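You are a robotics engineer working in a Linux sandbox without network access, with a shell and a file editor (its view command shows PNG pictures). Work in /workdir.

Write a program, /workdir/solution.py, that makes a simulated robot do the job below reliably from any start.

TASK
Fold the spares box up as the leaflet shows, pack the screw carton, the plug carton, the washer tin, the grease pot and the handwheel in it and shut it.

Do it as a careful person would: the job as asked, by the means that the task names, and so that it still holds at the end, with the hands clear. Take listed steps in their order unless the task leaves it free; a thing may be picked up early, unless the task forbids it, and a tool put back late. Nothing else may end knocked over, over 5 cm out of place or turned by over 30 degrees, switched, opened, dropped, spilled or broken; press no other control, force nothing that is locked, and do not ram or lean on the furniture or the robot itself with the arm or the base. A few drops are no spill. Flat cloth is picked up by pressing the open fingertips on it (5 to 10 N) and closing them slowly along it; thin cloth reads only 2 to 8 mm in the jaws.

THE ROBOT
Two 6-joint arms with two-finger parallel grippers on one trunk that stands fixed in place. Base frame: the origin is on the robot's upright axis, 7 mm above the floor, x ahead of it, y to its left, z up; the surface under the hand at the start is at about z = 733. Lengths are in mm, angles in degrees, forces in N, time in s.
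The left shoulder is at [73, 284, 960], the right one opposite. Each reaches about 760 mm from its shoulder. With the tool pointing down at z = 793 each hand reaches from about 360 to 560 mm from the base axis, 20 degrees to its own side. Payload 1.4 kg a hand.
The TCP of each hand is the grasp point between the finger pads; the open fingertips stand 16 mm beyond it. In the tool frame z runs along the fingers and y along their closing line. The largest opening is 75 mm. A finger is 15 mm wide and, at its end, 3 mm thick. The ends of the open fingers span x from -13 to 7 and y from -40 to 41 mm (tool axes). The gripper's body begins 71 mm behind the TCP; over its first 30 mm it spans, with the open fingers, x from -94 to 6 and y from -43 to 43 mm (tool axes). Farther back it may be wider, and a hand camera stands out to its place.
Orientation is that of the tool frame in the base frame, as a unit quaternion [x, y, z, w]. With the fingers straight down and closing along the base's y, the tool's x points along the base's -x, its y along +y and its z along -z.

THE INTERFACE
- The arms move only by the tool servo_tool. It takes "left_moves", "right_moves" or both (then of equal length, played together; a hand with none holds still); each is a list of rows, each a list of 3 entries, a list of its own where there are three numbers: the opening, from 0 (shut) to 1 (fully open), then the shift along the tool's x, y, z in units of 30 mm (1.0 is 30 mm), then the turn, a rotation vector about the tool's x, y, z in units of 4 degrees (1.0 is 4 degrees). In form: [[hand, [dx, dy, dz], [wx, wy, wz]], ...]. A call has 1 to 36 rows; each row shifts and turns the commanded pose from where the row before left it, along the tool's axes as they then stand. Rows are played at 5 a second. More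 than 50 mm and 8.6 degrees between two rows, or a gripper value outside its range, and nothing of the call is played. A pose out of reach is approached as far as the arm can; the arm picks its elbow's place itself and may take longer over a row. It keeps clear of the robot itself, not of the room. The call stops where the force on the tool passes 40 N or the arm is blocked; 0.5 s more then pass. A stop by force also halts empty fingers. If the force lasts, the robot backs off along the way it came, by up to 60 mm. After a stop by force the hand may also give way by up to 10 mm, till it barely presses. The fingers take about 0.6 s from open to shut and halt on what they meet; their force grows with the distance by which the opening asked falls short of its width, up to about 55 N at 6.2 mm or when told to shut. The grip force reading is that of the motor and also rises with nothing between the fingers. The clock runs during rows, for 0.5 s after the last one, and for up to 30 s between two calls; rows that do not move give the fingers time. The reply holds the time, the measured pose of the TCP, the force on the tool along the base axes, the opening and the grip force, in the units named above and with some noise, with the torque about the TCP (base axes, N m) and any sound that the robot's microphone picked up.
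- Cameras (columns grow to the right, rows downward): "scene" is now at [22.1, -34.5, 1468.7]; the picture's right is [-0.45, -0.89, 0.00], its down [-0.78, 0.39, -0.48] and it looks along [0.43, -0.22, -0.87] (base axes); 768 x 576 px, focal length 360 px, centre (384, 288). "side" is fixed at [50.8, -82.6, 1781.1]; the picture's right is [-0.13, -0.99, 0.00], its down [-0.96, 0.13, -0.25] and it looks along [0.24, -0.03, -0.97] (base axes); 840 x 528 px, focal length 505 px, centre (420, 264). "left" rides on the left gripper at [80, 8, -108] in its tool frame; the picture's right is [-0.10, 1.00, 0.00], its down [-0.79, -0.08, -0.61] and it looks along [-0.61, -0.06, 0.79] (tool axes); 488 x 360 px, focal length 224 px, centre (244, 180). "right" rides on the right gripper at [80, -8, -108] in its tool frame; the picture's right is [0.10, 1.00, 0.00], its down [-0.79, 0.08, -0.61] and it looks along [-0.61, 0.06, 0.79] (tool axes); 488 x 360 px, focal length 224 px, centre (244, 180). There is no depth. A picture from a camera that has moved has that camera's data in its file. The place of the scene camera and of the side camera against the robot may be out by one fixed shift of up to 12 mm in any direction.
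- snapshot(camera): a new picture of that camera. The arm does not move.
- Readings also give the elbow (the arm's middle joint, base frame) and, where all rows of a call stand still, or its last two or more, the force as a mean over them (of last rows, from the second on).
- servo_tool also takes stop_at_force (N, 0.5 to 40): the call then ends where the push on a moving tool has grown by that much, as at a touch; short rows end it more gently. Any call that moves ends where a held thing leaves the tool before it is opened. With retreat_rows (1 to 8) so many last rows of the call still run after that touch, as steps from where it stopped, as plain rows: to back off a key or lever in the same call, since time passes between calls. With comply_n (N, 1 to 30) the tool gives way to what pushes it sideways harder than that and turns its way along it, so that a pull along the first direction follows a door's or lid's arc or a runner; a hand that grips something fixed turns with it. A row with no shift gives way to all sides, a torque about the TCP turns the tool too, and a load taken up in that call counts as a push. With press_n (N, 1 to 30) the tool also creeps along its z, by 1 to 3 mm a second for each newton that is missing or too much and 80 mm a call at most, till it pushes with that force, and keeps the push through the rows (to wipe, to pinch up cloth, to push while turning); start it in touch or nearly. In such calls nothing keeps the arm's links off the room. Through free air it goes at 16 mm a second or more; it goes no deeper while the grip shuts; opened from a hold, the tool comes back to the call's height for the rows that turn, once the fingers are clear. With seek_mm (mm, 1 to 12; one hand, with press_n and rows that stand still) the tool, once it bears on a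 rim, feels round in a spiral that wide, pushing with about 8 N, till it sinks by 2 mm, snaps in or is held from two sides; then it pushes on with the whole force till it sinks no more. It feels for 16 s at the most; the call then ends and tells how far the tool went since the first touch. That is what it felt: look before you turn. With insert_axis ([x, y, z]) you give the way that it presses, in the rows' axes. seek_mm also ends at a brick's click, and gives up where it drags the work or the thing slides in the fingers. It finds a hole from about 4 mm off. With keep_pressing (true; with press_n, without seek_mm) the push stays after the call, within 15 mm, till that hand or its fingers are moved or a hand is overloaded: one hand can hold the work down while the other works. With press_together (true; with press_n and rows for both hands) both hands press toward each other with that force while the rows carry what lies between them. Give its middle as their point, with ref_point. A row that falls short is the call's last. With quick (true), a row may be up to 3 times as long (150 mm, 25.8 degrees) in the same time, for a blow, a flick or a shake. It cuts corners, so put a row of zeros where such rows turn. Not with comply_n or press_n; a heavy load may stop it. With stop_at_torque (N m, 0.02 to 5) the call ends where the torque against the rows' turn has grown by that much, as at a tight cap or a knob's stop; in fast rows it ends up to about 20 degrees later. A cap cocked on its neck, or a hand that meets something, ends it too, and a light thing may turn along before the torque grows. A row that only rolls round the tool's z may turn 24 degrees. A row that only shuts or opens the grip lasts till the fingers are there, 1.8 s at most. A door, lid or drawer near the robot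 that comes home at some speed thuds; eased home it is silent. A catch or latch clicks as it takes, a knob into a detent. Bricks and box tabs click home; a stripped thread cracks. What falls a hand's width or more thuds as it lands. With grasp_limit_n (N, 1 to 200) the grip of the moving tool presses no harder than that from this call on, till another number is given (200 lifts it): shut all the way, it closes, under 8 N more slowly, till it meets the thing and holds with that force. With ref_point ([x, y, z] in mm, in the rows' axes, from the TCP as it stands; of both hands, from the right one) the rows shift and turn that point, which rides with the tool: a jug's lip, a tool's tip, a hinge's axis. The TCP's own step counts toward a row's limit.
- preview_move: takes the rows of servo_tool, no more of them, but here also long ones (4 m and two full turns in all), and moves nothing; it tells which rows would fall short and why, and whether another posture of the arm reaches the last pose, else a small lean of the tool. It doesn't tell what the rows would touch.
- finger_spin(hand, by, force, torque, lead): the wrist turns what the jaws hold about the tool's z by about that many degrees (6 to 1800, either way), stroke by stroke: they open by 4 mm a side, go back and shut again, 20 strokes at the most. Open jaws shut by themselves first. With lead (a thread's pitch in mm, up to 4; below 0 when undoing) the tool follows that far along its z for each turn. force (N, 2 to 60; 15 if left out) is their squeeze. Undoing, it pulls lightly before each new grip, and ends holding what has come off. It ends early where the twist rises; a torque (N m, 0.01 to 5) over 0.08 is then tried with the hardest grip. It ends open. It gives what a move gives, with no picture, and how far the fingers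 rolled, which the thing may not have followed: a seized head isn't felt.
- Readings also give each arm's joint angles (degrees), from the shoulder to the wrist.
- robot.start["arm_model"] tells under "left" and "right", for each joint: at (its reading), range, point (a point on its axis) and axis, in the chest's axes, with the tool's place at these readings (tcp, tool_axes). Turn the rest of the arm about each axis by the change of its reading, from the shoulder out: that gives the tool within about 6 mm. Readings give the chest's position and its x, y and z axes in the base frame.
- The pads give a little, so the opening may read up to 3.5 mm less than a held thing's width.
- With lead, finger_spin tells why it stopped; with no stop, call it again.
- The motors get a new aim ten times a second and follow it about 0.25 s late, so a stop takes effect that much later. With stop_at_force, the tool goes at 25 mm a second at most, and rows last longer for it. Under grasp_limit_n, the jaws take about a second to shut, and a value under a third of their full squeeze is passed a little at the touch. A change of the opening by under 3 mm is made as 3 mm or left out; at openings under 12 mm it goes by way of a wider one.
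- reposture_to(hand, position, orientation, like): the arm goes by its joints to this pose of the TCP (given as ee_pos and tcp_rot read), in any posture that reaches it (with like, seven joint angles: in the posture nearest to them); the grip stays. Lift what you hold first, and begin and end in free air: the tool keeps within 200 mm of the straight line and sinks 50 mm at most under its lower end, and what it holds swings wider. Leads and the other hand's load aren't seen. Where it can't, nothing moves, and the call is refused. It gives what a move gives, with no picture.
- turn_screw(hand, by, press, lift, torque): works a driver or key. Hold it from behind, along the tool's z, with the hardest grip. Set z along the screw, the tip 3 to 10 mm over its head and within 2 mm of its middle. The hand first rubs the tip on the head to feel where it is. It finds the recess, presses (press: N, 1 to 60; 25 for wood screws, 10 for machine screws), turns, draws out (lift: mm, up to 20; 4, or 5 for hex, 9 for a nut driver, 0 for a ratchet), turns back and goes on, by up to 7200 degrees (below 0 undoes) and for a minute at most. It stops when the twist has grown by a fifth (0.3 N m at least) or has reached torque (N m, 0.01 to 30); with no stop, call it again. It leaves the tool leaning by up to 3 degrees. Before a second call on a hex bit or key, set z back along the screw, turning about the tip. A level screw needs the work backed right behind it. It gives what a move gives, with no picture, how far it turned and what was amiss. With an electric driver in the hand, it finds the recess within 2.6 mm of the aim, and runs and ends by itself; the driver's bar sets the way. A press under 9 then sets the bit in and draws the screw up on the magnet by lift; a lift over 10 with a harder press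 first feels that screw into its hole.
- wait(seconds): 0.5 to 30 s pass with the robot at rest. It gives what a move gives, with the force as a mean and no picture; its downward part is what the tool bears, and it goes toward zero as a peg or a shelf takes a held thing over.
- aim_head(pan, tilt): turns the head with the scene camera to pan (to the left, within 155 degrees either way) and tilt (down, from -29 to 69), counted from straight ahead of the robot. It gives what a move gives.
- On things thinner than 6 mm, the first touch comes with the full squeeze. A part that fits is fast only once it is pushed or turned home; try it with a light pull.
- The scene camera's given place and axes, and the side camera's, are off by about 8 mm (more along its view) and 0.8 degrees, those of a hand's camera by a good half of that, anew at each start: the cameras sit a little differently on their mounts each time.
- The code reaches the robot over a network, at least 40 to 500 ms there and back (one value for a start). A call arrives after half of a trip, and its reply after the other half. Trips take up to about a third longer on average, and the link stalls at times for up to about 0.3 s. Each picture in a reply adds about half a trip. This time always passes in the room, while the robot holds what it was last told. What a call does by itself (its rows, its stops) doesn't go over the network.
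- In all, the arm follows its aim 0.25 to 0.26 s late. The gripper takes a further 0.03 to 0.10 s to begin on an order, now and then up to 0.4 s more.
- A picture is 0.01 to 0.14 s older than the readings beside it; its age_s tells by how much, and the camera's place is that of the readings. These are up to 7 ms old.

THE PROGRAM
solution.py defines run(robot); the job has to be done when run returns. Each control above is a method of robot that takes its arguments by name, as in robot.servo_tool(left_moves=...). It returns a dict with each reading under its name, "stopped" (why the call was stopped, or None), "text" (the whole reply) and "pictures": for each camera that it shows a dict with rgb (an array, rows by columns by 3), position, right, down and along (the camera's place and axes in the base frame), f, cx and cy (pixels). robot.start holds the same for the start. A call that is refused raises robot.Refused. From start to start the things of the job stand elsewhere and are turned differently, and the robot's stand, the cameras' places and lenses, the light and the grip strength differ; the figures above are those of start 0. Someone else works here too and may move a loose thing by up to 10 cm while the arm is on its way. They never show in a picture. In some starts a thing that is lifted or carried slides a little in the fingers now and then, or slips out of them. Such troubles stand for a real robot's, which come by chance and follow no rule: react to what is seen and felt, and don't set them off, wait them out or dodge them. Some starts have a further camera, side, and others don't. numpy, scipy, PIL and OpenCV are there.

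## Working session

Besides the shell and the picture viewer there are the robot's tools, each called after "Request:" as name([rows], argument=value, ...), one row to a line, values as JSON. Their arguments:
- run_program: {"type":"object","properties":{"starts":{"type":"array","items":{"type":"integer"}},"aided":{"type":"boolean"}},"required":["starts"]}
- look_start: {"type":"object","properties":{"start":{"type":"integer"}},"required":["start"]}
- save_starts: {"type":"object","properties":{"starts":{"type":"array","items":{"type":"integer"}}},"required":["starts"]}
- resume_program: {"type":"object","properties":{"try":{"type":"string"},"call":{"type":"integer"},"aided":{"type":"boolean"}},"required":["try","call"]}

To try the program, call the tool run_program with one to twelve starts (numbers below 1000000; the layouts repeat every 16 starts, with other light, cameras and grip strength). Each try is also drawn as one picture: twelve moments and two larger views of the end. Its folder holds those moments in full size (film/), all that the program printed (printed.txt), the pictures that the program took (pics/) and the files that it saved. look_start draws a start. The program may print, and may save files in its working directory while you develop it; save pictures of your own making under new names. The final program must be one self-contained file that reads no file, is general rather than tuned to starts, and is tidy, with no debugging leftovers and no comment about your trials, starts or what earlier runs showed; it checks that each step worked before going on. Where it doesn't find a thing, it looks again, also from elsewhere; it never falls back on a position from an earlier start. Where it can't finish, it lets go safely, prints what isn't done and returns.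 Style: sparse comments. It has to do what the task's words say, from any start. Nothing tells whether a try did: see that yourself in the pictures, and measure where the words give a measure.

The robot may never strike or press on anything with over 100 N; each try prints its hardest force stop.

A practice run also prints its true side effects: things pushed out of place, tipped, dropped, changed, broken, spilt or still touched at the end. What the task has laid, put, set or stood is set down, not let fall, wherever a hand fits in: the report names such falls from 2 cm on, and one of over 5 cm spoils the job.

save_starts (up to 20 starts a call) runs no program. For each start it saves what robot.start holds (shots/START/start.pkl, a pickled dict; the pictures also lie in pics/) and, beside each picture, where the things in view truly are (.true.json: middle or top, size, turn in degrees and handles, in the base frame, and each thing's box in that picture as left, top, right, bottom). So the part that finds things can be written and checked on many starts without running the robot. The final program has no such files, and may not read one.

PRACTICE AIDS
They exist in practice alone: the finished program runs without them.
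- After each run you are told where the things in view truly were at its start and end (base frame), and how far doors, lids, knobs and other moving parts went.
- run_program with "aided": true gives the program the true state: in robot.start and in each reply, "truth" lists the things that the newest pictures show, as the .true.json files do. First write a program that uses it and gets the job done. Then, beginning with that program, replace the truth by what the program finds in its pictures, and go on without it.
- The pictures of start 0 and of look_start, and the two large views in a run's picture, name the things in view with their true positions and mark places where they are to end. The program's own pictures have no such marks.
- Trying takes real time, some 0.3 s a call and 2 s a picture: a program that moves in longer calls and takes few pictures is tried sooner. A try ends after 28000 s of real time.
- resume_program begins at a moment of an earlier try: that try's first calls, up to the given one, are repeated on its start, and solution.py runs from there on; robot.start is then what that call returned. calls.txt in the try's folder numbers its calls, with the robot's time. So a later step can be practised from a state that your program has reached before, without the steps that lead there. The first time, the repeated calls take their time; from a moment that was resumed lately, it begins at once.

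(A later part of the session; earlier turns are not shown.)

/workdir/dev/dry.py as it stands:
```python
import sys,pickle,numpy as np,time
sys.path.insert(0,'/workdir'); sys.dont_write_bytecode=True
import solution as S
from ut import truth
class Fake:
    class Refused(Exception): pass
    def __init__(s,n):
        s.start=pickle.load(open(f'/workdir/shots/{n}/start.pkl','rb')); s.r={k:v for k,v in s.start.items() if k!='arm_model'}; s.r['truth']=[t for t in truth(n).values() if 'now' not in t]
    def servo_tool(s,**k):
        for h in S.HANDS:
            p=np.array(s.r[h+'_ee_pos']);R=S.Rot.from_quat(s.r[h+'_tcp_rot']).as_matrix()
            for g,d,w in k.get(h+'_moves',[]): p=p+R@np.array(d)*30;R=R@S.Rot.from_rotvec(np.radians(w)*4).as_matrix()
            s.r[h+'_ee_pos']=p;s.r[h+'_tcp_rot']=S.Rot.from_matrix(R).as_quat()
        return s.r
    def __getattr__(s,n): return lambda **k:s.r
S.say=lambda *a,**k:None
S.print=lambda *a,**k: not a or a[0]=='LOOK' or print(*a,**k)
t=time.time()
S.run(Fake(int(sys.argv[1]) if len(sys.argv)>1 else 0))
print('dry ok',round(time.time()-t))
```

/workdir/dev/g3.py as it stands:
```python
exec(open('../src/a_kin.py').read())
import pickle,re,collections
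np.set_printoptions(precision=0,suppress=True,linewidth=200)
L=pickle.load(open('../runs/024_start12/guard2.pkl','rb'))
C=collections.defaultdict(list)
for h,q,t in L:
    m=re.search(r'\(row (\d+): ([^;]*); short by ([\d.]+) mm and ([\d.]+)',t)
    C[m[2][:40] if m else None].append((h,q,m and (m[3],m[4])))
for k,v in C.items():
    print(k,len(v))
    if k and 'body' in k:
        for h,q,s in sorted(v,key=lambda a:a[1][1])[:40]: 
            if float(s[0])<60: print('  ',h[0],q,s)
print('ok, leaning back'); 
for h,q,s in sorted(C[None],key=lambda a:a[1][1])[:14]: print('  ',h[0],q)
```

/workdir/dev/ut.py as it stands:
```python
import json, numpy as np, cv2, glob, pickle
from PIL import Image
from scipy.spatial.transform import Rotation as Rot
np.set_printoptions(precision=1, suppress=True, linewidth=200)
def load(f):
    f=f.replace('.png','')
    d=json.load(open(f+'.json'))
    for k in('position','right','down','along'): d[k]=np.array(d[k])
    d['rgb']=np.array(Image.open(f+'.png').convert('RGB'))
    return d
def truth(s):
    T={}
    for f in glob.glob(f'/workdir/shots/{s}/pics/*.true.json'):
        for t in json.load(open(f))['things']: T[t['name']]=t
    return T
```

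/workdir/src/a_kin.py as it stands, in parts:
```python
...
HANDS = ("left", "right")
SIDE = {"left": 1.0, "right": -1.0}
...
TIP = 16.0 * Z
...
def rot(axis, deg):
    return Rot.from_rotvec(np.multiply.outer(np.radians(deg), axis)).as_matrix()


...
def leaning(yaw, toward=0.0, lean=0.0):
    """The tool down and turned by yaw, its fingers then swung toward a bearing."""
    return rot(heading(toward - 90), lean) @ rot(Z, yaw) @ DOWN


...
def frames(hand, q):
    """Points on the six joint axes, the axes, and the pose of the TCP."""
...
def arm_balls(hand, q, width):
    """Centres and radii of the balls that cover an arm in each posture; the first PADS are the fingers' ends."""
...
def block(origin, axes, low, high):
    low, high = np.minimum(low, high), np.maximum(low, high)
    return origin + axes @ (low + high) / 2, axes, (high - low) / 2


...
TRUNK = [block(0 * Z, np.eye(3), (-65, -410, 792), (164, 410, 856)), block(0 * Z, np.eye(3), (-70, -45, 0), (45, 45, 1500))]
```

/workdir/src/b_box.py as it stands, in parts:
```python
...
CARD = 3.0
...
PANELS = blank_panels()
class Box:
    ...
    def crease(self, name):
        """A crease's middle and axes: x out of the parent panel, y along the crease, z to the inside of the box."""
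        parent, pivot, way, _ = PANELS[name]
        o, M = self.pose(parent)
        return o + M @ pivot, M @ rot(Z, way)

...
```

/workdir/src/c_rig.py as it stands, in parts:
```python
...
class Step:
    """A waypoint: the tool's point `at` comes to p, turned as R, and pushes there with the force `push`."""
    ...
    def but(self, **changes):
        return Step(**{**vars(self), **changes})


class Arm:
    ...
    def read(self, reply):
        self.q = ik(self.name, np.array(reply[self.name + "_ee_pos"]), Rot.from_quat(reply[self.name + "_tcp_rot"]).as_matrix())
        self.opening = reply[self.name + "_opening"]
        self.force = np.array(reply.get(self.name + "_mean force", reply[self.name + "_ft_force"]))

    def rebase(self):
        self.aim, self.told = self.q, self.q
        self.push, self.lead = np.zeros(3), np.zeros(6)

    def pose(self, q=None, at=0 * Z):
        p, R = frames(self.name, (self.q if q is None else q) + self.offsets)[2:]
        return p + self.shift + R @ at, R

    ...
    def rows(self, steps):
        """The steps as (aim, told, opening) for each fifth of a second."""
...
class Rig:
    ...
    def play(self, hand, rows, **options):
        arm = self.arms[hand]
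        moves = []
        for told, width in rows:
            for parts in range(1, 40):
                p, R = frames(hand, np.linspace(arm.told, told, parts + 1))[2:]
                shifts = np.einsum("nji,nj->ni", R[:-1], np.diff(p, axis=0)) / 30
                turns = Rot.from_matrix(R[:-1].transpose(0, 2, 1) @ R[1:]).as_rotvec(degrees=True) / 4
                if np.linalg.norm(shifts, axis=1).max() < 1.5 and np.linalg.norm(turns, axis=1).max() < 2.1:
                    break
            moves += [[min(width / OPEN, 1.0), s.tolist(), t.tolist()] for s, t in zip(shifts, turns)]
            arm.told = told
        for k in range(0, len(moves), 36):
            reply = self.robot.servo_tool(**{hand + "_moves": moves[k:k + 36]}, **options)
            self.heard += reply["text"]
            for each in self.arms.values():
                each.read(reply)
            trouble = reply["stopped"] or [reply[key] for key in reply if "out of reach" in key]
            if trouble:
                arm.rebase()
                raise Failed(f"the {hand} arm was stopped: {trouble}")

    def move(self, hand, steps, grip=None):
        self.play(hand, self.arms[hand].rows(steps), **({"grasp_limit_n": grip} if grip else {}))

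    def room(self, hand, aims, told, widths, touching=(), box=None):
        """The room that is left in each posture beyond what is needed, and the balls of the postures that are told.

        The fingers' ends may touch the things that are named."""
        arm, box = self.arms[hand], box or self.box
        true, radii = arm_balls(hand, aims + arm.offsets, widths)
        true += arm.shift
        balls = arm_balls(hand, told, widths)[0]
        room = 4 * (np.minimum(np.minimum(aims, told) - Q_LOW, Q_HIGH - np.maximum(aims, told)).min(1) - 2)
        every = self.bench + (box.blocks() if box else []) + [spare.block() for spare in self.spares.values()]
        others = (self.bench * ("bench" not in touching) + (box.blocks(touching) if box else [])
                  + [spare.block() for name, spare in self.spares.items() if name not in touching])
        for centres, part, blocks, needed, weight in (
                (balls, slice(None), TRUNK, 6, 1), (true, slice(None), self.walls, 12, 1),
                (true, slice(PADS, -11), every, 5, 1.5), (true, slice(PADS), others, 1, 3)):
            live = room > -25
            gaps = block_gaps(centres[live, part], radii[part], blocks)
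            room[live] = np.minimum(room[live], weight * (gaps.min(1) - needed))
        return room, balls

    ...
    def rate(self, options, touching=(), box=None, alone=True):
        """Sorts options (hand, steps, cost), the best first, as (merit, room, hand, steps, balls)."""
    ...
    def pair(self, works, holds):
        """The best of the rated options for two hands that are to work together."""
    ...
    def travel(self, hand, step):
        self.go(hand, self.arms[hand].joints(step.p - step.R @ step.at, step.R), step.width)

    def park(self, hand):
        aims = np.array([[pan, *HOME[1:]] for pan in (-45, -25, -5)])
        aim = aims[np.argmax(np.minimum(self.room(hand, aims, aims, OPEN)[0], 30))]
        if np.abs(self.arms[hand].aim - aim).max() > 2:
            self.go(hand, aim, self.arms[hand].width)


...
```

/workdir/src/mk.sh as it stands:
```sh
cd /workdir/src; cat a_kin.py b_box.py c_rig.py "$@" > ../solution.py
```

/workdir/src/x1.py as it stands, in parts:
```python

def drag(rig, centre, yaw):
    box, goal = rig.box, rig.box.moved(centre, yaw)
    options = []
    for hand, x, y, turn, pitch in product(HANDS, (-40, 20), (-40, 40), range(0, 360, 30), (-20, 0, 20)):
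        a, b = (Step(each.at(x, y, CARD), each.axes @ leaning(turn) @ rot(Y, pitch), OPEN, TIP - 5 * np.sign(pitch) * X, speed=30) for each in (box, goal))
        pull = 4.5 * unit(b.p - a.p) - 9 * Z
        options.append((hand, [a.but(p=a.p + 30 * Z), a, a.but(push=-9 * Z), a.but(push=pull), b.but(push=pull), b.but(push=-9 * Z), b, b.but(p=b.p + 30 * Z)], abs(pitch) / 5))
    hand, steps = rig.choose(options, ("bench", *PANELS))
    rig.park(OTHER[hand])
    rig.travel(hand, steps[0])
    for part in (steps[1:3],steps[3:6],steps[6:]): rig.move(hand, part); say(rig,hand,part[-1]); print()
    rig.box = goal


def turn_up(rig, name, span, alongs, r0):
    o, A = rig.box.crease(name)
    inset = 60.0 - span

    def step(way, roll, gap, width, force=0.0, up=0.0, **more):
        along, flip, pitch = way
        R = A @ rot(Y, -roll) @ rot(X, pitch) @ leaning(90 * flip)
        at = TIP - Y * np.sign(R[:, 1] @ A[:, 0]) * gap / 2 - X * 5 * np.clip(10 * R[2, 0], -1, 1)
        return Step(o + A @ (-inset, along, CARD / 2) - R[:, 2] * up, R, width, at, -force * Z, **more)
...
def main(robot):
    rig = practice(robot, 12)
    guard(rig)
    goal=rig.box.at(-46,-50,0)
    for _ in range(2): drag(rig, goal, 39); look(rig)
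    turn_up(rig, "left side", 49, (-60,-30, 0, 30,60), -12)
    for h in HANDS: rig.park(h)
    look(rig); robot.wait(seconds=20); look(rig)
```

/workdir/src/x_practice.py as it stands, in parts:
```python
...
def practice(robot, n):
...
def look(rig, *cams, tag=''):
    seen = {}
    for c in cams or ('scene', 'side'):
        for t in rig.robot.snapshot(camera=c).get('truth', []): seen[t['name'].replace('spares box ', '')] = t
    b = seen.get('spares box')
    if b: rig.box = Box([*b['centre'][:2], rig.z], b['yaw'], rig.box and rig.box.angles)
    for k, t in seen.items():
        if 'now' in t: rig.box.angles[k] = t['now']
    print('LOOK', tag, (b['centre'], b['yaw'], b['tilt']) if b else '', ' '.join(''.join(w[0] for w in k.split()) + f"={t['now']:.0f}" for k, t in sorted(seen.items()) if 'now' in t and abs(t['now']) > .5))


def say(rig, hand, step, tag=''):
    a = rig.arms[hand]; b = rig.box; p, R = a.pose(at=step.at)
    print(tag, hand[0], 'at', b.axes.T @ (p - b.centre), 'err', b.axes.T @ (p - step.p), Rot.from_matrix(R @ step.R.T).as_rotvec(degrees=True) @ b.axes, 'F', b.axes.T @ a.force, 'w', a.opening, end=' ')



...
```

```bash
cd /workdir/dev; cat >> g3.py <<'E'
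def near(h,q):
    c,r=arm_balls(h,q[None],75); c=c[0,:40]; r=r[:40]; d=c-(60,300*SIDE[h],0); g=np.hypot(np.hypot(d[:,0],d[:,1]),np.maximum(d[:,2]-960,0))-r; i=g.argmin(); return round(g[i]),c[i],i
print('---')
for k,v in C.items():
    if k and 'body' in k:
        for h,q,s in v: print(s,near(h,q))
print(near('right',np.array([-45,-25,135,70,90,0.])))
print(sorted([near(h,q) for h,q,s in C[None]],key=lambda a:a[0])[:8])
E
python3 g3.py | sed -n '/---/,$p'
```

```text
---
('19.0', '2.0') (52, array([ 117., -276.,  993.]), np.int64(35))
('111.0', '6.0') (79, array([ 78., 389., 957.]), np.int64(15))
('63.0', '20.0') (46, array([  78., -241.,  934.]), np.int64(34))
('76.0', '18.0') (30, array([ 103., -323.,  894.]), np.int64(35))
('182.0', '24.0') (47, array([  22., -253.,  962.]), np.int64(17))
('255.0', '23.0') (183, array([ 86., 493., 815.]), np.int64(15))
('23.0', '10.0') (29, array([100., 290., 928.]), np.int64(20))
('63.0', '8.0') (9, array([  85., -311.,  955.]), np.int64(35))
('12.0', '10.0') (45, array([ 108., -270.,  963.]), np.int64(21))
('38.0', '29.0') (31, array([ 93., 272., 946.]), np.int64(20))
(80, array([  76., -327., 1053.]), np.int64(35))
[(45, array([ 122., -305.,  905.]), np.int64(35)), (65, array([ 123.,  318., 1003.]), np.int64(19)), (67, array([ 126., -270.,  994.]), np.int64(20)), (68, array([108., 236., 964.]), np.int64(14)), (68, array([133., 270., 967.]), np.int64(20)), (69, array([  76., -239., 1012.]), np.int64(21)), (73, array([ 134., -318.,  998.]), np.int64(14)), (75, array([125., 250., 985.]), np.int64(10))]
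```

```bash
cd /workdir/src; python3 - <<'E'
s=open('a_kin.py').read()
i=s.index('TRUNK = ')
s=s[:i]+'''TRUNK = [block(0 * Z, np.eye(3), low, high) for low, high in (
    ((-65, -410, 792), (164, 410, 856)), ((-70, -45, 0), (45, 45, 1500)),
    ((-20, 225, 850), (125, 375, 1050)), ((-20, -225, 850), (125, -375, 1050)))]
'''
open('a_kin.py','w').write(s)
s=open('c_rig.py').read()
s=s.replace("(balls, slice(None), TRUNK, 6, 1)","(balls, slice(-11), TRUNK, 6, 1)")
open('c_rig.py','w').write(s)
E
cat > x4.py <<'E'


def attitudes(leans=(0, 15, 30), yaws=range(0, 360, 45)):
    return [(leaning(yaw, toward, lean), lean) for lean in leans for toward in range(0, 360 if lean else 1, 45) for yaw in yaws]


def lowest(R, width=0.0):
    return TIP - np.clip(10 * R[2], -1, 1) * (5, 2 + width / 2, 0)


def pressing(rig, spots, force):
    options = []
    for hand, spot, (R, lean) in product(HANDS, spots, attitudes()):
        down = Step(rig.box.at(*spot, CARD), R, 0, lowest(R), speed=30)
        options.append((hand, [down.but(p=down.p - 40 * R[:, 2]), down, down.but(push=-force * Z)], lean / 8))
    return rig.rate(options, ("bench", "base"))


def angle(rig, name):
    for c in ('scene','side','left','right'):
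        for t in rig.robot.snapshot(camera=c)['truth']:
            if t['name'].endswith(name): rig.box.angles[name]=t['now']; return t['now']
    return 0


def edge_steps(rig, name, span, along, flip, pitch, beta, Fr, width=25, top=30):
    o, A = rig.box.crease(name)
    def step(theta, out, push, up=0.0, **more):
        R = A @ rot(Y, beta - 0.5 * theta) @ rot(X, pitch) @ leaning(90 * flip)
        at = TIP + Y * np.sign(R[:, 1] @ A[:, 0]) * width / 2 - X * 5 * np.clip(10 * R[2, 0], -1, 1)
        P = A @ rot(Y, -theta)
        return Step(o + P @ (span + out, along, -CARD / 2) + up * Z, R, width, at, P @ push, **more)
    return [step(0, 6, (0, 0, 0), 30), step(0, 6, (0, 0, 0), speed=30), step(0, 6, (0, 0, -5), hold=1), step(0, 0, (-Fr, 0, -3), hold=3)] + [
        step(t, 0, (-Fr, 0, 3)) for t in range(6, top + 1, 6)]


def main(robot):
    rig = practice(robot, 0)
    name='right side'
    works = rig.rate([(h, edge_steps(rig, name, 49, a, f, 0, 20, 10), abs(a)/20) for h in HANDS for a in (-40,0,40) for f in (1,-1)], ("bench", *PANELS))
    (h, ws), (g, hs) = rig.pair(works, pressing(rig, [(x, y) for x in (-60,-20,20) for y in (-50, 0, 50)], 22))
    o, A = rig.box.crease(name); along=(ws[0].p-o)@A[:,1]; flip=[f for f in (1,-1) if np.allclose(edge_steps(rig,name,49,0,f,0,20,10)[0].R,ws[0].R)][0]
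    print(h,along,flip,rig.box.axes.T@(hs[1].p-rig.box.centre),hs[1].R[:,2]*10)
    rig.park(h); rig.travel(g, hs[0]); rig.move(g, hs[1:]); rig.travel(h, ws[0])
    for beta,Fr,pitch in ((10,7,0),(20,7,0),(10,10,0),(20,10,0),(5,10,0),(15,10,12),(15,10,-12),(15,13,0)):
        st=edge_steps(rig,name,49,along,flip,pitch,beta,Fr)
        rig.move(h,st[:4]); say(rig,h,st[3],f'{beta} {Fr} {pitch}')
        T=[]
        for part in (st[4:7],st[7:]):
            rig.move(h,part); T.append(angle(rig,name))
            if T[-1]<5: break
        rig.move(h,[part[-1].but(push=0*Z),st[0]]); T.append(angle(rig,name)); print(T)
        if T[-1]>3: break
    look(rig)
E
sh mk.sh x_practice.py x4.py; cd ../dev; python3 dry.py 0 2>&1 | tail -12 | cut -c1-200
```

```text
ERR Failed('the two hands cannot get there together') ['main:543', 'pair:394']
dry ok 0
```

```bash
cd /workdir/src; python3 - <<'E'
s=open('x1.py').read()
d=s[s.index('def drag'):s.index('def turn_up')].replace("for part in (steps[1:3],steps[3:6],steps[6:]): rig.move(hand, part); say(rig,hand,part[-1]); print()","rig.move(hand, steps[1:])")
t=open('x4.py').read()
t=t.replace("def attitudes",d+"def attitudes",1).replace("rig = practice(robot, 0)\n","rig = practice(robot, 12)\n    drag(rig,rig.box.at(-50,-55,0),42); look(rig)\n")
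t=t.replace("[(h, edge_steps(rig, name, 49, a, f, 0, 20, 10), abs(a)/20)","[(h, edge_steps(rig, name, 49, a, f, 0, 15, 10), abs(a)/20)").replace("(20,7,0)","(15,7,0)").replace("(20,10,0)","(15,10,0)")
open('x4.py','w').write(t)
s=open('x_practice.py').read()
s=s.replace("if b: rig.box =","if b and not (rig.box and hasattr(rig.robot,'r')): rig.box =").replace("hasattr(rig.robot,'r')","'r' in vars(rig.robot)")
open('x_practice.py','w').write(s)
E
sh mk.sh x_practice.py x4.py; cd ../dev; python3 dry.py 12 2>&1 | tail -12 | cut -c1-200
```

```text
ERR IndexError('list index out of range') ['main:559']
dry ok 0
```

```bash
cd /workdir/src; sed -i 's/edge_steps(rig,name,49,0,f,0,20,10)/edge_steps(rig,name,49,0,f,0,15,10)/' x4.py; sh mk.sh x_practice.py x4.py; cd ../dev; python3 dry.py 12 2>&1 | tail -12 | cut -c1-200
```

```text
left 39.99999999999999 -1 [-60. -50.   3.] [  0.   0. -10.]
[0, 0]
[0, 0]
[0, 0]
[0, 0]
[0, 0]
[0, 0]
[0, 0]
[0, 0]
dry ok 1
```

Request:
run_program(starts=[12], aided=true)

```text
start 12: the program ran to its end; ended at 110 s after 65 calls; force stops 0; side effects: spares is still touched; spares left dust is still touched; picture: runs/025_start12/film.png
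truly, at the start (base frame, mm): spares box middle [340.0, 34.0, 742.0], turned 44.0 degrees; screw carton middle [490.0, -228.0, 752.0], turned -105.0 degrees; spares box inside top [339.0, 35.0, 744.0], turned 44.0 degrees; plug carton middle [673.0, -34.0, 752.0], turned -43.0 degrees; washer tin middle [559.0, -162.0, 751.0], turned 178.0 degrees; grease pot middle [594.0, -225.0, 753.0], turned -139.0 degrees; handwheel middle [603.0, 69.0, 753.0], turned 52.0 degrees; spares box back wall middle [259.0, 117.0, 742.0], turned to -0.0 degrees (shut 90.0, open 0.0); spares box left front ear middle [332.0, -138.0, 742.0], turned to -0.0 degrees (shut 90.0, open 0.0); spares box right side middle [430.0, 122.0, 742.0], turned to 0.0 degrees (shut 90.0, open 0.0); spares box right back ear middle [349.0, 205.0, 742.0], turned to 0.0 degrees (shut 90.0, open 0.0); leaflet middle [459.0, 287.0, 888.0], turned -51.0 degrees; spares box left side middle [250.0, -54.0, 742.0], turned to 0.0 degrees (shut 90.0, open 0.0); spares box left back ear middle [169.0, 29.0, 742.0], turned to 0.0 degrees (shut 90.0, open 0.0); spares box front wall middle [421.0, -49.0, 742.0], turned to -0.0 degrees (shut 90.0, open 0.0); spares box lid middle [181.0, 196.0, 742.0], turned to 0.0 degrees (shut 90.0, open 0.0)
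truly, at the end (base frame, mm): spares box middle [335.0, -26.0, 742.0], turned 44.0 degrees; screw carton middle [490.0, -228.0, 752.0], turned -105.0 degrees; spares box inside top [333.0, -25.0, 744.0], turned 44.0 degrees; plug carton middle [673.0, -34.0, 752.0], turned -43.0 degrees; washer tin middle [559.0, -162.0, 751.0], turned 178.0 degrees; grease pot middle [594.0, -225.0, 753.0], turned -139.0 degrees; handwheel middle [603.0, 69.0, 753.0], turned 52.0 degrees; spares box right side middle [425.0, 62.0, 742.0], turned to 0.0 degrees (shut 90.0, open 0.0); spares box left side middle [244.0, -114.0, 742.0], turned to 0.0 degrees (shut 90.0, open 0.0); spares box left front ear middle [325.0, -198.0, 742.0], turned to 0.0 degrees (shut 90.0, open 0.0); spares box front wall middle [415.0, -110.0, 742.0], turned to 0.0 degrees (shut 90.0, open 0.0); spares box right back ear middle [345.0, 145.0, 742.0], turned to 0.0 degrees (shut 90.0, open 0.0); spares box wall top middle [435.0, -130.0, 742.0], turned to -0.0 degrees (shut 90.0, open 0.0); spares box inner wall middle [454.0, -150.0, 742.0], turned to -0.0 degrees (shut 90.0, open 0.0); spares box right front ear middle [507.0, -23.0, 742.0], turned to 0.1 degrees (shut 90.0, open 0.0); spares box left back ear middle [164.0, -30.0, 742.0], turned to 0.0 degrees (shut 90.0, open 0.0)
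truly, parts that move: spares box back wall turns from 90 (shut) to 0 (open) degrees: -0 at the start, -0 to -0 on the way, 0 at the end; spares box left front ear turns from 90 (shut) to 0 (open) degrees: -0 at the start, -0 to -0 on the way, 0 at the end; spares box right side turns from 90 (shut) to 0 (open) degrees: 0 at the start, 0 to 14.9 on the way, 0 at the end; spares box right back ear turns from 90 (shut) to 0 (open) degrees: 0 at the start, 0 to 0 on the way, 0 at the end; spares box left side turns from 90 (shut) to 0 (open) degrees: 0 at the start, 0 to 0 on the way, 0 at the end; spares box left back ear turns from 90 (shut) to 0 (open) degrees: 0 at the start, 0 to 0 on the way, 0 at the end; spares box front wall turns from 90 (shut) to 0 (open) degrees: -0 at the start, -0 to -0 on the way, 0 at the end; spares box lid turns from 90 (shut) to 0 (open) degrees: 0 at the start, 0 to 0 on the way, 0 at the end
LOOK  ([340.0, 34.0, 742.0], 44.0, 0) 
LOOK  ([340.0, -26.0, 742.0], 42.0, 0) 
left 39.99999999999999 -1 [-60. -50.   3.] [  0.   0. -10.]
10 7 0 l at [147.1  39.5  -0.7] err [-3.4 -0.5 -0.7] [0.3 1.  0.2] F [ 8.3 -2.4  1.5] w 25.5 [10.6, 0.0, 0.0]
15 7 0 l at [141.6  39.1   0.7] err [-8.9 -0.9  0.7] [-0.2  1.8  0.3] F [ 7.4 -0.8  2. ] w 25.5 [-0.0, -0.0]
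10 10 0 l at [141.4  40.1  -0.6] err [-9.1  0.1 -0.6] [0.4 2.1 0.4] F [11.1 -3.2  2.7] w 25.8 [9.3, 12.7, 0.1]
15 10 0 l at [140.6  39.6   1.1] err [-9.9 -0.4  1.1] [0.3 2.3 0.2] F [ 9.5 -1.1  1.9] w 25.8 [9.4, 12.9, 0.1]
5 10 0 l at [142.1  43.   -1.4] err [-8.4  3.  -1.4] [0.5 2.  0.5] F [10.7 -2.   3.4] w 25.8 [9.2, 14.9, 0.2]
15 10 12 l at [142.6   0.9   7.9] err [ -7.9 -39.1   7.9] [-8.8  0.6  1.2] F [7.8 1.4 7.5] w 25.5 [-0.0, -0.0]
15 10 -12 l at [141.2  45.   -0.8] err [-9.3  5.  -0.8] [0.9 2.4 0.3] F [10.9 -1.2  2. ] w 25.8 [10.4, 14.8, 0.0]
15 13 0 l at [139.5  40.3   0.8] err [-11.    0.3   0.8] [0.1 2.1 0.5] F [14.1 -3.3  3.4] w 25.8 [7.7, 9.8, 0.0]
LOOK  ([335.0, -26.0, 742.0], 44.0, 0)
```

```bash
cd /workdir/src; python3 - <<'E'
t=open('x4.py').read()
t=t[:t.index('def angle')]+'''def angle(rig, name):
    tilt=None; a=None
    for c in ('scene','left','right'):
        for t in rig.robot.snapshot(camera=c)['truth']:
            if t['name']=='spares box': tilt=t['tilt']
            if t['name'].endswith(name): a=rig.box.angles[name]=t['now']
        if a is not None: break
    if tilt: print('tilt',tilt,end=' ')
    return a or 0


def edge_step(rig, name, way, theta, r, roll, push, up=0.0, deep=0, width=25, **more):
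    o, A = rig.box.crease(name); along, flip, pitch = way
    R = A @ rot(Y, -roll) @ rot(X, pitch) @ leaning(90 * flip)
    at = TIP + Y * np.sign(R[:, 1] @ A[:, 0]) * width / 2 - X * 5 * np.clip(10 * R[2, 0], -1, 1) - deep*Z
    P = A @ rot(Y, -theta)
    return Step(o + P @ (r, along, -CARD / 2) + up * Z, R, width, at, P @ push, **more)


def brief(rig,h,name,tag):
    th=angle(rig,name); o,A=rig.box.crease(name); a=rig.arms[h]
    print(tag,th,((A@rot(Y,-th)).T@-a.force)[::2],a.opening,end=' | '); return th


def main(robot):
    rig = practice(robot, 12)
    drag(rig,rig.box.at(-40,-55,0),42); look(rig)
    name='right side'; h='left'; way=(40,-1,0)
    E=lambda *a,**k: edge_step(rig,name,way,*a,**k)
    works = rig.rate([(h,[E(0,55,-8,(0,0,0),30),E(0,49,-8,(-10,0,0)),E(45,49,0,(-10,0,10))],0)], ("bench", *PANELS))
    (h, ws), (g, hs) = rig.pair(works, pressing(rig, [(x, y) for x in (20,40) for y in (-70, -50)], 24))
    rig.park(h); rig.travel(g, hs[0]); rig.move(g, hs[1:]); rig.travel(h, ws[0])
    rig.move(g,[hs[-1].but(push=hs[-1].push+7*rig.box.axes[:,0])])
    rig.move(h,[E(0,55,-8,(0,0,0),speed=30),E(0,55,-8,(0,0,-5),hold=1),E(0,49,-8,(-10,0,-3),hold=3)])
    for th,ft in ((5,3),(10,5),(15,6),(20,7),(25,8),(30,9),(35,9),(40,10),(45,10)):
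        s=E(th,49,-8+th/6,(-10,0,ft)); rig.move(h,[s])
        if brief(rig,h,name,th)<th/3: break
    rig.move(h,[s.but(push=0*Z),s.but(p=s.p+25*Z,push=0*Z)]); rest=angle(rig,name); print('rest',rest)
    rig.move(g,hs[::-1]); rig.park(g); look(rig)
    o, A = rig.box.crease(name); arm=rig.arms[h]; way=(0,-1,0)
    def P(roll,gap,width,N=0,up=0,inset=10,**more):
        R = A @ rot(Y, -roll) @ leaning(90 * way[1])
        return Step(o + A @ (-inset, way[0], CARD / 2) - R[:, 2] * up, R, width, TIP - Y * np.sign(R[:, 1] @ A[:, 0]) * gap / 2, -N * Z, **more)
    rig.move(h,[P(-2,75,75,up=40),P(-2,75,75,speed=30),P(-2,75,75,20)])
    for rep in range(3):
        rig.move(h,[P(-2,arm.opening,75,20),P(-2,10+49*np.cos(np.radians(rest)),0,20,hold=4)],grip=12); brief(rig,h,name,'shut')
        if arm.opening<10: break
        for r in (8,18,28,36): rig.move(h,[P(r,arm.opening-4,0,20)]); brief(rig,h,name,r)
        w=min(75,arm.opening+30)
        rig.move(h,[P(20,arm.opening+10,w,20),P(-2,w,w,20)]); rest=brief(rig,h,name,'rest'); print()
    for r in (10,25,35,45):
        rig.move(h,[P(0,3,0,15,hold=4),P(r,3,0,15,hold=2)],grip=30); brief(rig,h,name,r)
        rig.move(h,[P(r,30,30,15),P(0,45,45,15,hold=2)]); brief(rig,h,name,'rest')
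    rig.move(h,[P(0,45,45),P(0,45,45,up=70)]); look(rig); robot.wait(seconds=30); look(rig)
'''
open('x4.py','w').write(t)
s=open('c_rig.py').read()
s=s.replace('''            if trouble:
                arm.rebase()
                raise''','''            if trouble:
                arm.rebase()
                if "left the tool" in trouble:
                    return self.play(hand, rows[-1:] * 3, **options)
                raise''')
open('c_rig.py','w').write(s)
E
sh mk.sh x_practice.py x4.py; cd ../dev; python3 dry.py 12 2>&1 | tail -12 | cut -c1-200
```

```text
5 0 [-0.9  0.3] 75.0 | rest 0
shut 0 [-0.9  0.3] 75.0 | 8 0 [-0.9  0.3] 75.0 | 18 0 [-0.9  0.3] 75.0 | 28 0 [-0.9  0.3] 75.0 | 36 0 [-0.9  0.3] 75.0 | rest 0 [-0.9  0.3] 75.0 | shut 0 [-0.9  0.3] 75.0 | 8 0 [-0.9  0.3] 75.0 | 18 0
```

Request:
run_program(starts=[12], aided=true)

```text
start 12: the program ran to its end; ended at 92 s after 70 calls; force stops 1, the hardest at 40 N; side effects: none; picture: runs/026_start12/film.png
truly, at the start (base frame, mm): spares box middle [340.0, 34.0, 742.0], turned 44.0 degrees; screw carton middle [490.0, -228.0, 752.0], turned -105.0 degrees; spares box inside top [339.0, 35.0, 744.0], turned 44.0 degrees; plug carton middle [673.0, -34.0, 752.0], turned -43.0 degrees; washer tin middle [559.0, -162.0, 751.0], turned 178.0 degrees; grease pot middle [594.0, -225.0, 753.0], turned -139.0 degrees; handwheel middle [603.0, 69.0, 753.0], turned 52.0 degrees; spares box back wall middle [259.0, 117.0, 742.0], turned to -0.0 degrees (shut 90.0, open 0.0); spares box left front ear middle [332.0, -138.0, 742.0], turned to -0.0 degrees (shut 90.0, open 0.0); spares box right side middle [430.0, 122.0, 742.0], turned to 0.0 degrees (shut 90.0, open 0.0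); spares box right back ear middle [349.0, 205.0, 742.0], turned to 0.0 degrees (shut 90.0, open 0.0); leaflet middle [459.0, 287.0, 888.0], turned -51.0 degrees; spares box left side middle [250.0, -54.0, 742.0], turned to 0.0 degrees (shut 90.0, open 0.0); spares box left back ear middle [169.0, 29.0, 742.0], turned to 0.0 degrees (shut 90.0, open 0.0); spares box front wall middle [421.0, -49.0, 742.0], turned to -0.0 degrees (shut 90.0, open 0.0); spares box lid middle [181.0, 196.0, 742.0], turned to 0.0 degrees (shut 90.0, open 0.0)
truly, at the end (base frame, mm): spares box middle [343.0, -26.0, 742.0], turned 45.0 degrees; screw carton middle [490.0, -228.0, 752.0], turned -105.0 degrees; spares box inside top [341.0, -25.0, 744.0], turned 45.0 degrees; plug carton middle [673.0, -34.0, 752.0], turned -43.0 degrees; washer tin middle [559.0, -162.0, 751.0], turned 178.0 degrees; grease pot middle [594.0, -225.0, 753.0], turned -139.0 degrees; handwheel middle [603.0, 69.0, 753.0], turned 52.0 degrees; spares box right side middle [430.0, 60.0, 754.0], turned to 27.1 degrees (shut 90.0, open 0.0); spares box right back ear middle [349.0, 143.0, 753.0], turned to 0.0 degrees (shut 90.0, open 0.0); spares box right front ear middle [513.0, -23.0, 753.0], turned to 0.0 degrees (shut 90.0, open 0.0); spares box back wall middle [261.0, 56.0, 742.0], turned to 0.0 degrees (shut 90.0, open 0.0); spares box front wall middle [424.0, -109.0, 742.0], turned to 0.1 degrees (shut 90.0, open 0.0); spares box wall top middle [444.0, -129.0, 742.0], turned to -0.0 degrees (shut 90.0, open 0.0); spares box inner wall middle [463.0, -148.0, 742.0], turned to -0.0 degrees (shut 90.0, open 0.0); leaflet middle [459.0, 287.0, 888.0], turned -51.0 degrees; spares box right lid wing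 middle [263.0, 219.0, 742.0], turned to 0.0 degrees (shut 90.0, open 0.0)
truly, parts that move: spares box back wall turns from 90 (shut) to 0 (open) degrees: -0 at the start, -0 to -0 on the way, 0 at the end; spares box left front ear turns from 90 (shut) to 0 (open) degrees: -0 at the start, -0 to -0 on the way, 0 at the end; spares box right side turns from 90 (shut) to 0 (open) degrees: 0 at the start, 0 to 61.3 on the way, 27.1 at the end; spares box right back ear turns from 90 (shut) to 0 (open) degrees: 0 at the start, 0 to 0 on the way, 0 at the end; spares box left side turns from 90 (shut) to 0 (open) degrees: 0 at the start, 0 to 0 on the way, 0 at the end; spares box left back ear turns from 90 (shut) to 0 (open) degrees: 0 at the start, 0 to 0 on the way, 0 at the end; spares box front wall turns from 90 (shut) to 0 (open) degrees: -0 at the start, -0 to 0.2 on the way, 0.1 at the end; spares box lid turns from 90 (shut) to 0 (open) degrees: 0 at the start, 0 to 0 on the way, 0 at the end
LOOK  ([340.0, 34.0, 742.0], 44.0, 0) 
LOOK  ([343.0, -23.0, 742.0], 42.0, 0) 
5 3.6 [-9.9  2.2] 25.8 | 10 9.2 [-9.7  3.6] 25.8 | 15 14.3 [-10.4   5.4] 25.8 | 20 20.3 [-9.6  6. ] 25.8 | 25 30.6 [-10.2   5.8] 25.8 | 30 10.5 [0.8 0.1] 24.9 | 35 10.5 [-0.7  0.4] 24.9 | rest 10.5
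LOOK  ([341.0, -27.0, 742.0], 45.0, 0) rs=10
shut 10.6 [ -5.  -19.2] 55.2 | 8 22.5 [ -8.8 -16.4] 54.6 | 18 31.9 [-11.5 -14.6] 49.0 | 28 40.7 [-15.9 -14. ] 44.8 | 36 48.6 [-16.4 -11.2] 44.8 | rest 16.8 [ -6.1 -19.1] 74.8 | 
shut 16.5 [ -7.5 -17.6] 52.6 | 8 27.4 [ -9.6 -15.1] 44.8 | 18 37.8 [-13.2 -12.5] 44.8 | 28 48.5 [-17.8 -11.8] 44.2 | 36 55.6 [-19.  -9.] 44.2 | rest 22.4 [ -8.2 -18.1] 73.9 | 
shut 22.2 [ -9.9 -16.9] 51.5 | 8 33.0 [-11.8 -14.2] 44.0 | 18 43.7 [-14.8 -10.7] 42.8 | 28 53.6 [-18.   -8.6] 42.8 | 36 61.3 [-19.2  -5.9] 42.6 | rest 27.1 [ -8.4 -17. ] 72.5 | 

ERR Failed('the left arm was stopped: stopped in row 2 (left hand): the force on the tool passed its limit at 40 N (the readings are from after the stop); the commanded pose is now the measured one') ['main:588', 'move:328', 'play:325']
```

```bash
cd /workdir/src; tail -4 ../runs/026_start12/calls.txt; python3 - <<'E'
t=open('x4.py').read()
open('x_lib.py','w').write(t[:t.index('def main')])
open('x5.py','w').write('''def main(robot):
    rig = practice(robot, 12)
    name='right side'; h='left'; way=(50,-1,0); arm=rig.arms[h]
    p,R=arm.pose(at=TIP); rig.move(h,[Step(p+Z*50,R,75),Step(p+Z*110,R,75)]); arm.told=arm.told
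    rig.robot.reposture_to(hand=h,position=list(frames(h,arm.q)[2]),orientation=list(Rot.from_matrix(frames(h,arm.q)[3]).as_quat())); arm.rebase(); look(rig)
    E=lambda *a,**k: edge_step(rig,name,way,*a,width=4,**k)
    def S(th,ft,fr=2,**k):
        roll=np.interp(th,(25,90),(-15,0))
        return E(th,49,roll,(-fr,0,ft),deep=9,**k) if th<90 else E(th,40,roll,(0,0,ft*1.2),**k)
    works = rig.rate([(h,[S(30,6),S(90,6),S(140,6)],0)], ("bench", *PANELS))
    (h, ws), (g, hs) = rig.pair(works, pressing(rig, [(x, y) for x in (-20,0,20,40) for y in (-75, -60)], 24))
    print(rig.box.axes.T@(hs[1].p-rig.box.centre),hs[1].R[:,2]*10)
    rig.park(h); rig.travel(g, hs[0]); rig.move(g, hs[1:]); rig.travel(h, S(30,0,0,up=50))
    rig.move(g,[hs[-1].but(push=hs[-1].push+4*rig.box.axes[:,0])])
    for top in (75,90,105,120,135,150):
        rest=angle(rig,name); s=S(rest,0,0); out=s.but(p=s.p+8*rig.box.axes[:,0])
        rig.move(h,[out.but(p=out.p+30*Z),out,S(rest,0,3,hold=1)]+[S(t,min(6,(t-rest)/4),3) for t in np.linspace(rest,top,12)[1:]]+[S(top,6,3,hold=2)])
        brief(rig,h,name,top)
        rig.move(h,[S(t,f,0) for t,f in zip(np.linspace(top,rest,8),(6,4,2,1,0,0,0,0))]+[out,out.but(p=out.p+30*Z)]); print('rest',angle(rig,name))
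    rig.park(h); rig.move(g,hs[::-1]); rig.park(g); look(rig); robot.wait(seconds=30); look(rig)
''')
E
sh mk.sh x_practice.py x_lib.py x5.py; cd ../dev; python3 - <<'E'
s=open('dry.py').read()
s=s.replace("    def servo_tool","        if len(sys.argv)>2:\n            b=[t for t in s.r['truth'] if t['name']=='spares box'][0]; x,y,w=map(float,sys.argv[2:5]); b['centre'][:2]=x,y; b['yaw']=w\n            for a in sys.argv[5:]:\n                k,v=a.split('='); s.r['truth']+=[dict(name=n,now=float(v)) for n in S.PANELS if ''.join(w[0] for w in n.split())==k]\n    def servo_tool",1)
open('dry.py','w').write(s)
E
python3 dry.py 12 343 -26 45 rs=27 2>&1 | tail -12 | cut -c1-200
```

```text
67 88.1 s snapshot
68 90.8 s servo_tool
69 91.0 s snapshot
70 92.3 s servo_tool

ERR ValueError('The truth value of an array with more than one element is ambiguous. Use a.any() or a.all()') ['main:572', '<lambda>:21']
dry ok 0
```

```bash
cd /workdir/src; sed -i '/reposture_to/d' x5.py; sed -i "s/a\[0\]=='LOOK'/str(a[0])=='LOOK'/" ../dev/dry.py; sh mk.sh x_practice.py x_lib.py x5.py; cd ../dev; python3 dry.py 12 343 -26 45 rs=27 2>&1 | tail -12 | cut -c1-200
```

```text
[-20. -60.   3.] [ 0.   2.6 -9.7]
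75 27.0 [-0.6  0.7] 75.0 | rest 27.0
90 27.0 [-0.6  0.7] 75.0 | rest 27.0
105 27.0 [-0.6  0.7] 75.0 | rest 27.0
120 27.0 [-0.6  0.7] 75.0 | rest 27.0
135 27.0 [-0.6  0.7] 75.0 | rest 27.0
150 27.0 [-0.6  0.7] 75.0 | rest 27.0
dry ok 1
```

Request:
resume_program(try="026_start12", call=70, aided=true)

```text
start 12: the program ran to its end; ended at 209 s after 47 calls; force stops 1, the hardest at 40 N; side effects: none; picture: runs/027_start12/film.png
truly, at the start (base frame, mm): spares box middle [340.0, 34.0, 742.0], turned 44.0 degrees; screw carton middle [490.0, -228.0, 752.0], turned -105.0 degrees; spares box inside top [339.0, 35.0, 744.0], turned 44.0 degrees; plug carton middle [673.0, -34.0, 752.0], turned -43.0 degrees; washer tin middle [559.0, -162.0, 751.0], turned 178.0 degrees; grease pot middle [594.0, -225.0, 753.0], turned -139.0 degrees; handwheel middle [603.0, 69.0, 753.0], turned 52.0 degrees; spares box back wall middle [259.0, 117.0, 742.0], turned to -0.0 degrees (shut 90.0, open 0.0); spares box left front ear middle [332.0, -138.0, 742.0], turned to -0.0 degrees (shut 90.0, open 0.0); spares box right side middle [430.0, 122.0, 742.0], turned to 0.0 degrees (shut 90.0, open 0.0); spares box right back ear middle [349.0, 205.0, 742.0], turned to 0.0 degrees (shut 90.0, open 0.0); leaflet middle [459.0, 287.0, 888.0], turned -51.0 degrees; spares box left side middle [250.0, -54.0, 742.0], turned to 0.0 degrees (shut 90.0, open 0.0); spares box left back ear middle [169.0, 29.0, 742.0], turned to 0.0 degrees (shut 90.0, open 0.0); spares box front wall middle [421.0, -49.0, 742.0], turned to -0.0 degrees (shut 90.0, open 0.0); spares box lid middle [181.0, 196.0, 742.0], turned to 0.0 degrees (shut 90.0, open 0.0)
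truly, at the end (base frame, mm): spares box middle [338.0, -31.0, 742.0], turned 44.0 degrees; screw carton middle [490.0, -228.0, 752.0], turned -105.0 degrees; spares box inside top [337.0, -29.0, 744.0], turned 44.0 degrees; plug carton middle [673.0, -34.0, 752.0], turned -43.0 degrees; washer tin middle [559.0, -162.0, 751.0], turned 178.0 degrees; grease pot middle [594.0, -225.0, 753.0], turned -139.0 degrees; handwheel middle [603.0, 69.0, 753.0], turned 52.0 degrees; leaflet middle [459.0, 287.0, 888.0], turned -51.0 degrees; spares box right lid wing middle [262.0, 216.0, 742.0], turned to 0.0 degrees (shut 90.0, open 0.0); spares box left front ear middle [328.0, -203.0, 742.0], turned to 0.0 degrees (shut 90.0, open 0.0); spares box lid flap middle [107.0, 210.0, 742.0], turned to 0.0 degrees (shut 90.0, open 0.0); spares box right back ear middle [340.0, 131.0, 764.0], turned to 0.0 degrees (shut 90.0, open 0.0); spares box lid middle [181.0, 133.0, 742.0], turned to 0.0 degrees (shut 90.0, open 0.0); spares box left side middle [247.0, -118.0, 742.0], turned to 0.0 degrees (shut 90.0, open 0.0); spares box back wall middle [258.0, 53.0, 742.0], turned to -0.0 degrees (shut 90.0, open 0.0); spares box inner wall middle [457.0, -155.0, 742.0], turned to -0.0 degrees (shut 90.0, open 0.0)
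truly, parts that move: spares box back wall turns from 90 (shut) to 0 (open) degrees: -0 at the start, -0 to -0 on the way, -0 at the end; spares box left front ear turns from 90 (shut) to 0 (open) degrees: -0 at the start, -0 to -0 on the way, 0 at the end; spares box right side turns from 90 (shut) to 0 (open) degrees: 0 at the start, 0 to 131.4 on the way, 60.8 at the end; spares box right back ear turns from 90 (shut) to 0 (open) degrees: 0 at the start, 0 to 0 on the way, 0 at the end; spares box left side turns from 90 (shut) to 0 (open) degrees: 0 at the start, 0 to 0 on the way, 0 at the end; spares box left back ear turns from 90 (shut) to 0 (open) degrees: 0 at the start, 0 to 0 on the way, 0 at the end; spares box front wall turns from 90 (shut) to 0 (open) degrees: -0 at the start, -0 to 0.2 on the way, 0.1 at the end; spares box lid turns from 90 (shut) to 0 (open) degrees: 0 at the start, 0 to 0 on the way, 0 at the end
LOOK  ([343.0, -26.0, 742.0], 45.0, 0) rs=27
[-20. -60.   3.] [ 0.   2.6 -9.7]
75 67.5 [-7.7  5.5] 4.5 | rest 26.3
90 110.9 [-0.9  4.7] 4.2 | rest 42.8
105 131.4 [1.5 3.6] 4.2 | rest 62.5
120 70.5 [-0.9 -0.1] 3.9 | rest 55.8
135 128.2 [-3.2  7.8] 6.2 | rest 72.7
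150 72.7 [-1. -0.] 4.8 | rest 60.8
LOOK  ([338.0, -31.0, 742.0], 44.0, 0) 
LOOK  ([338.0, -31.0, 742.0], 44.0, 0)
```

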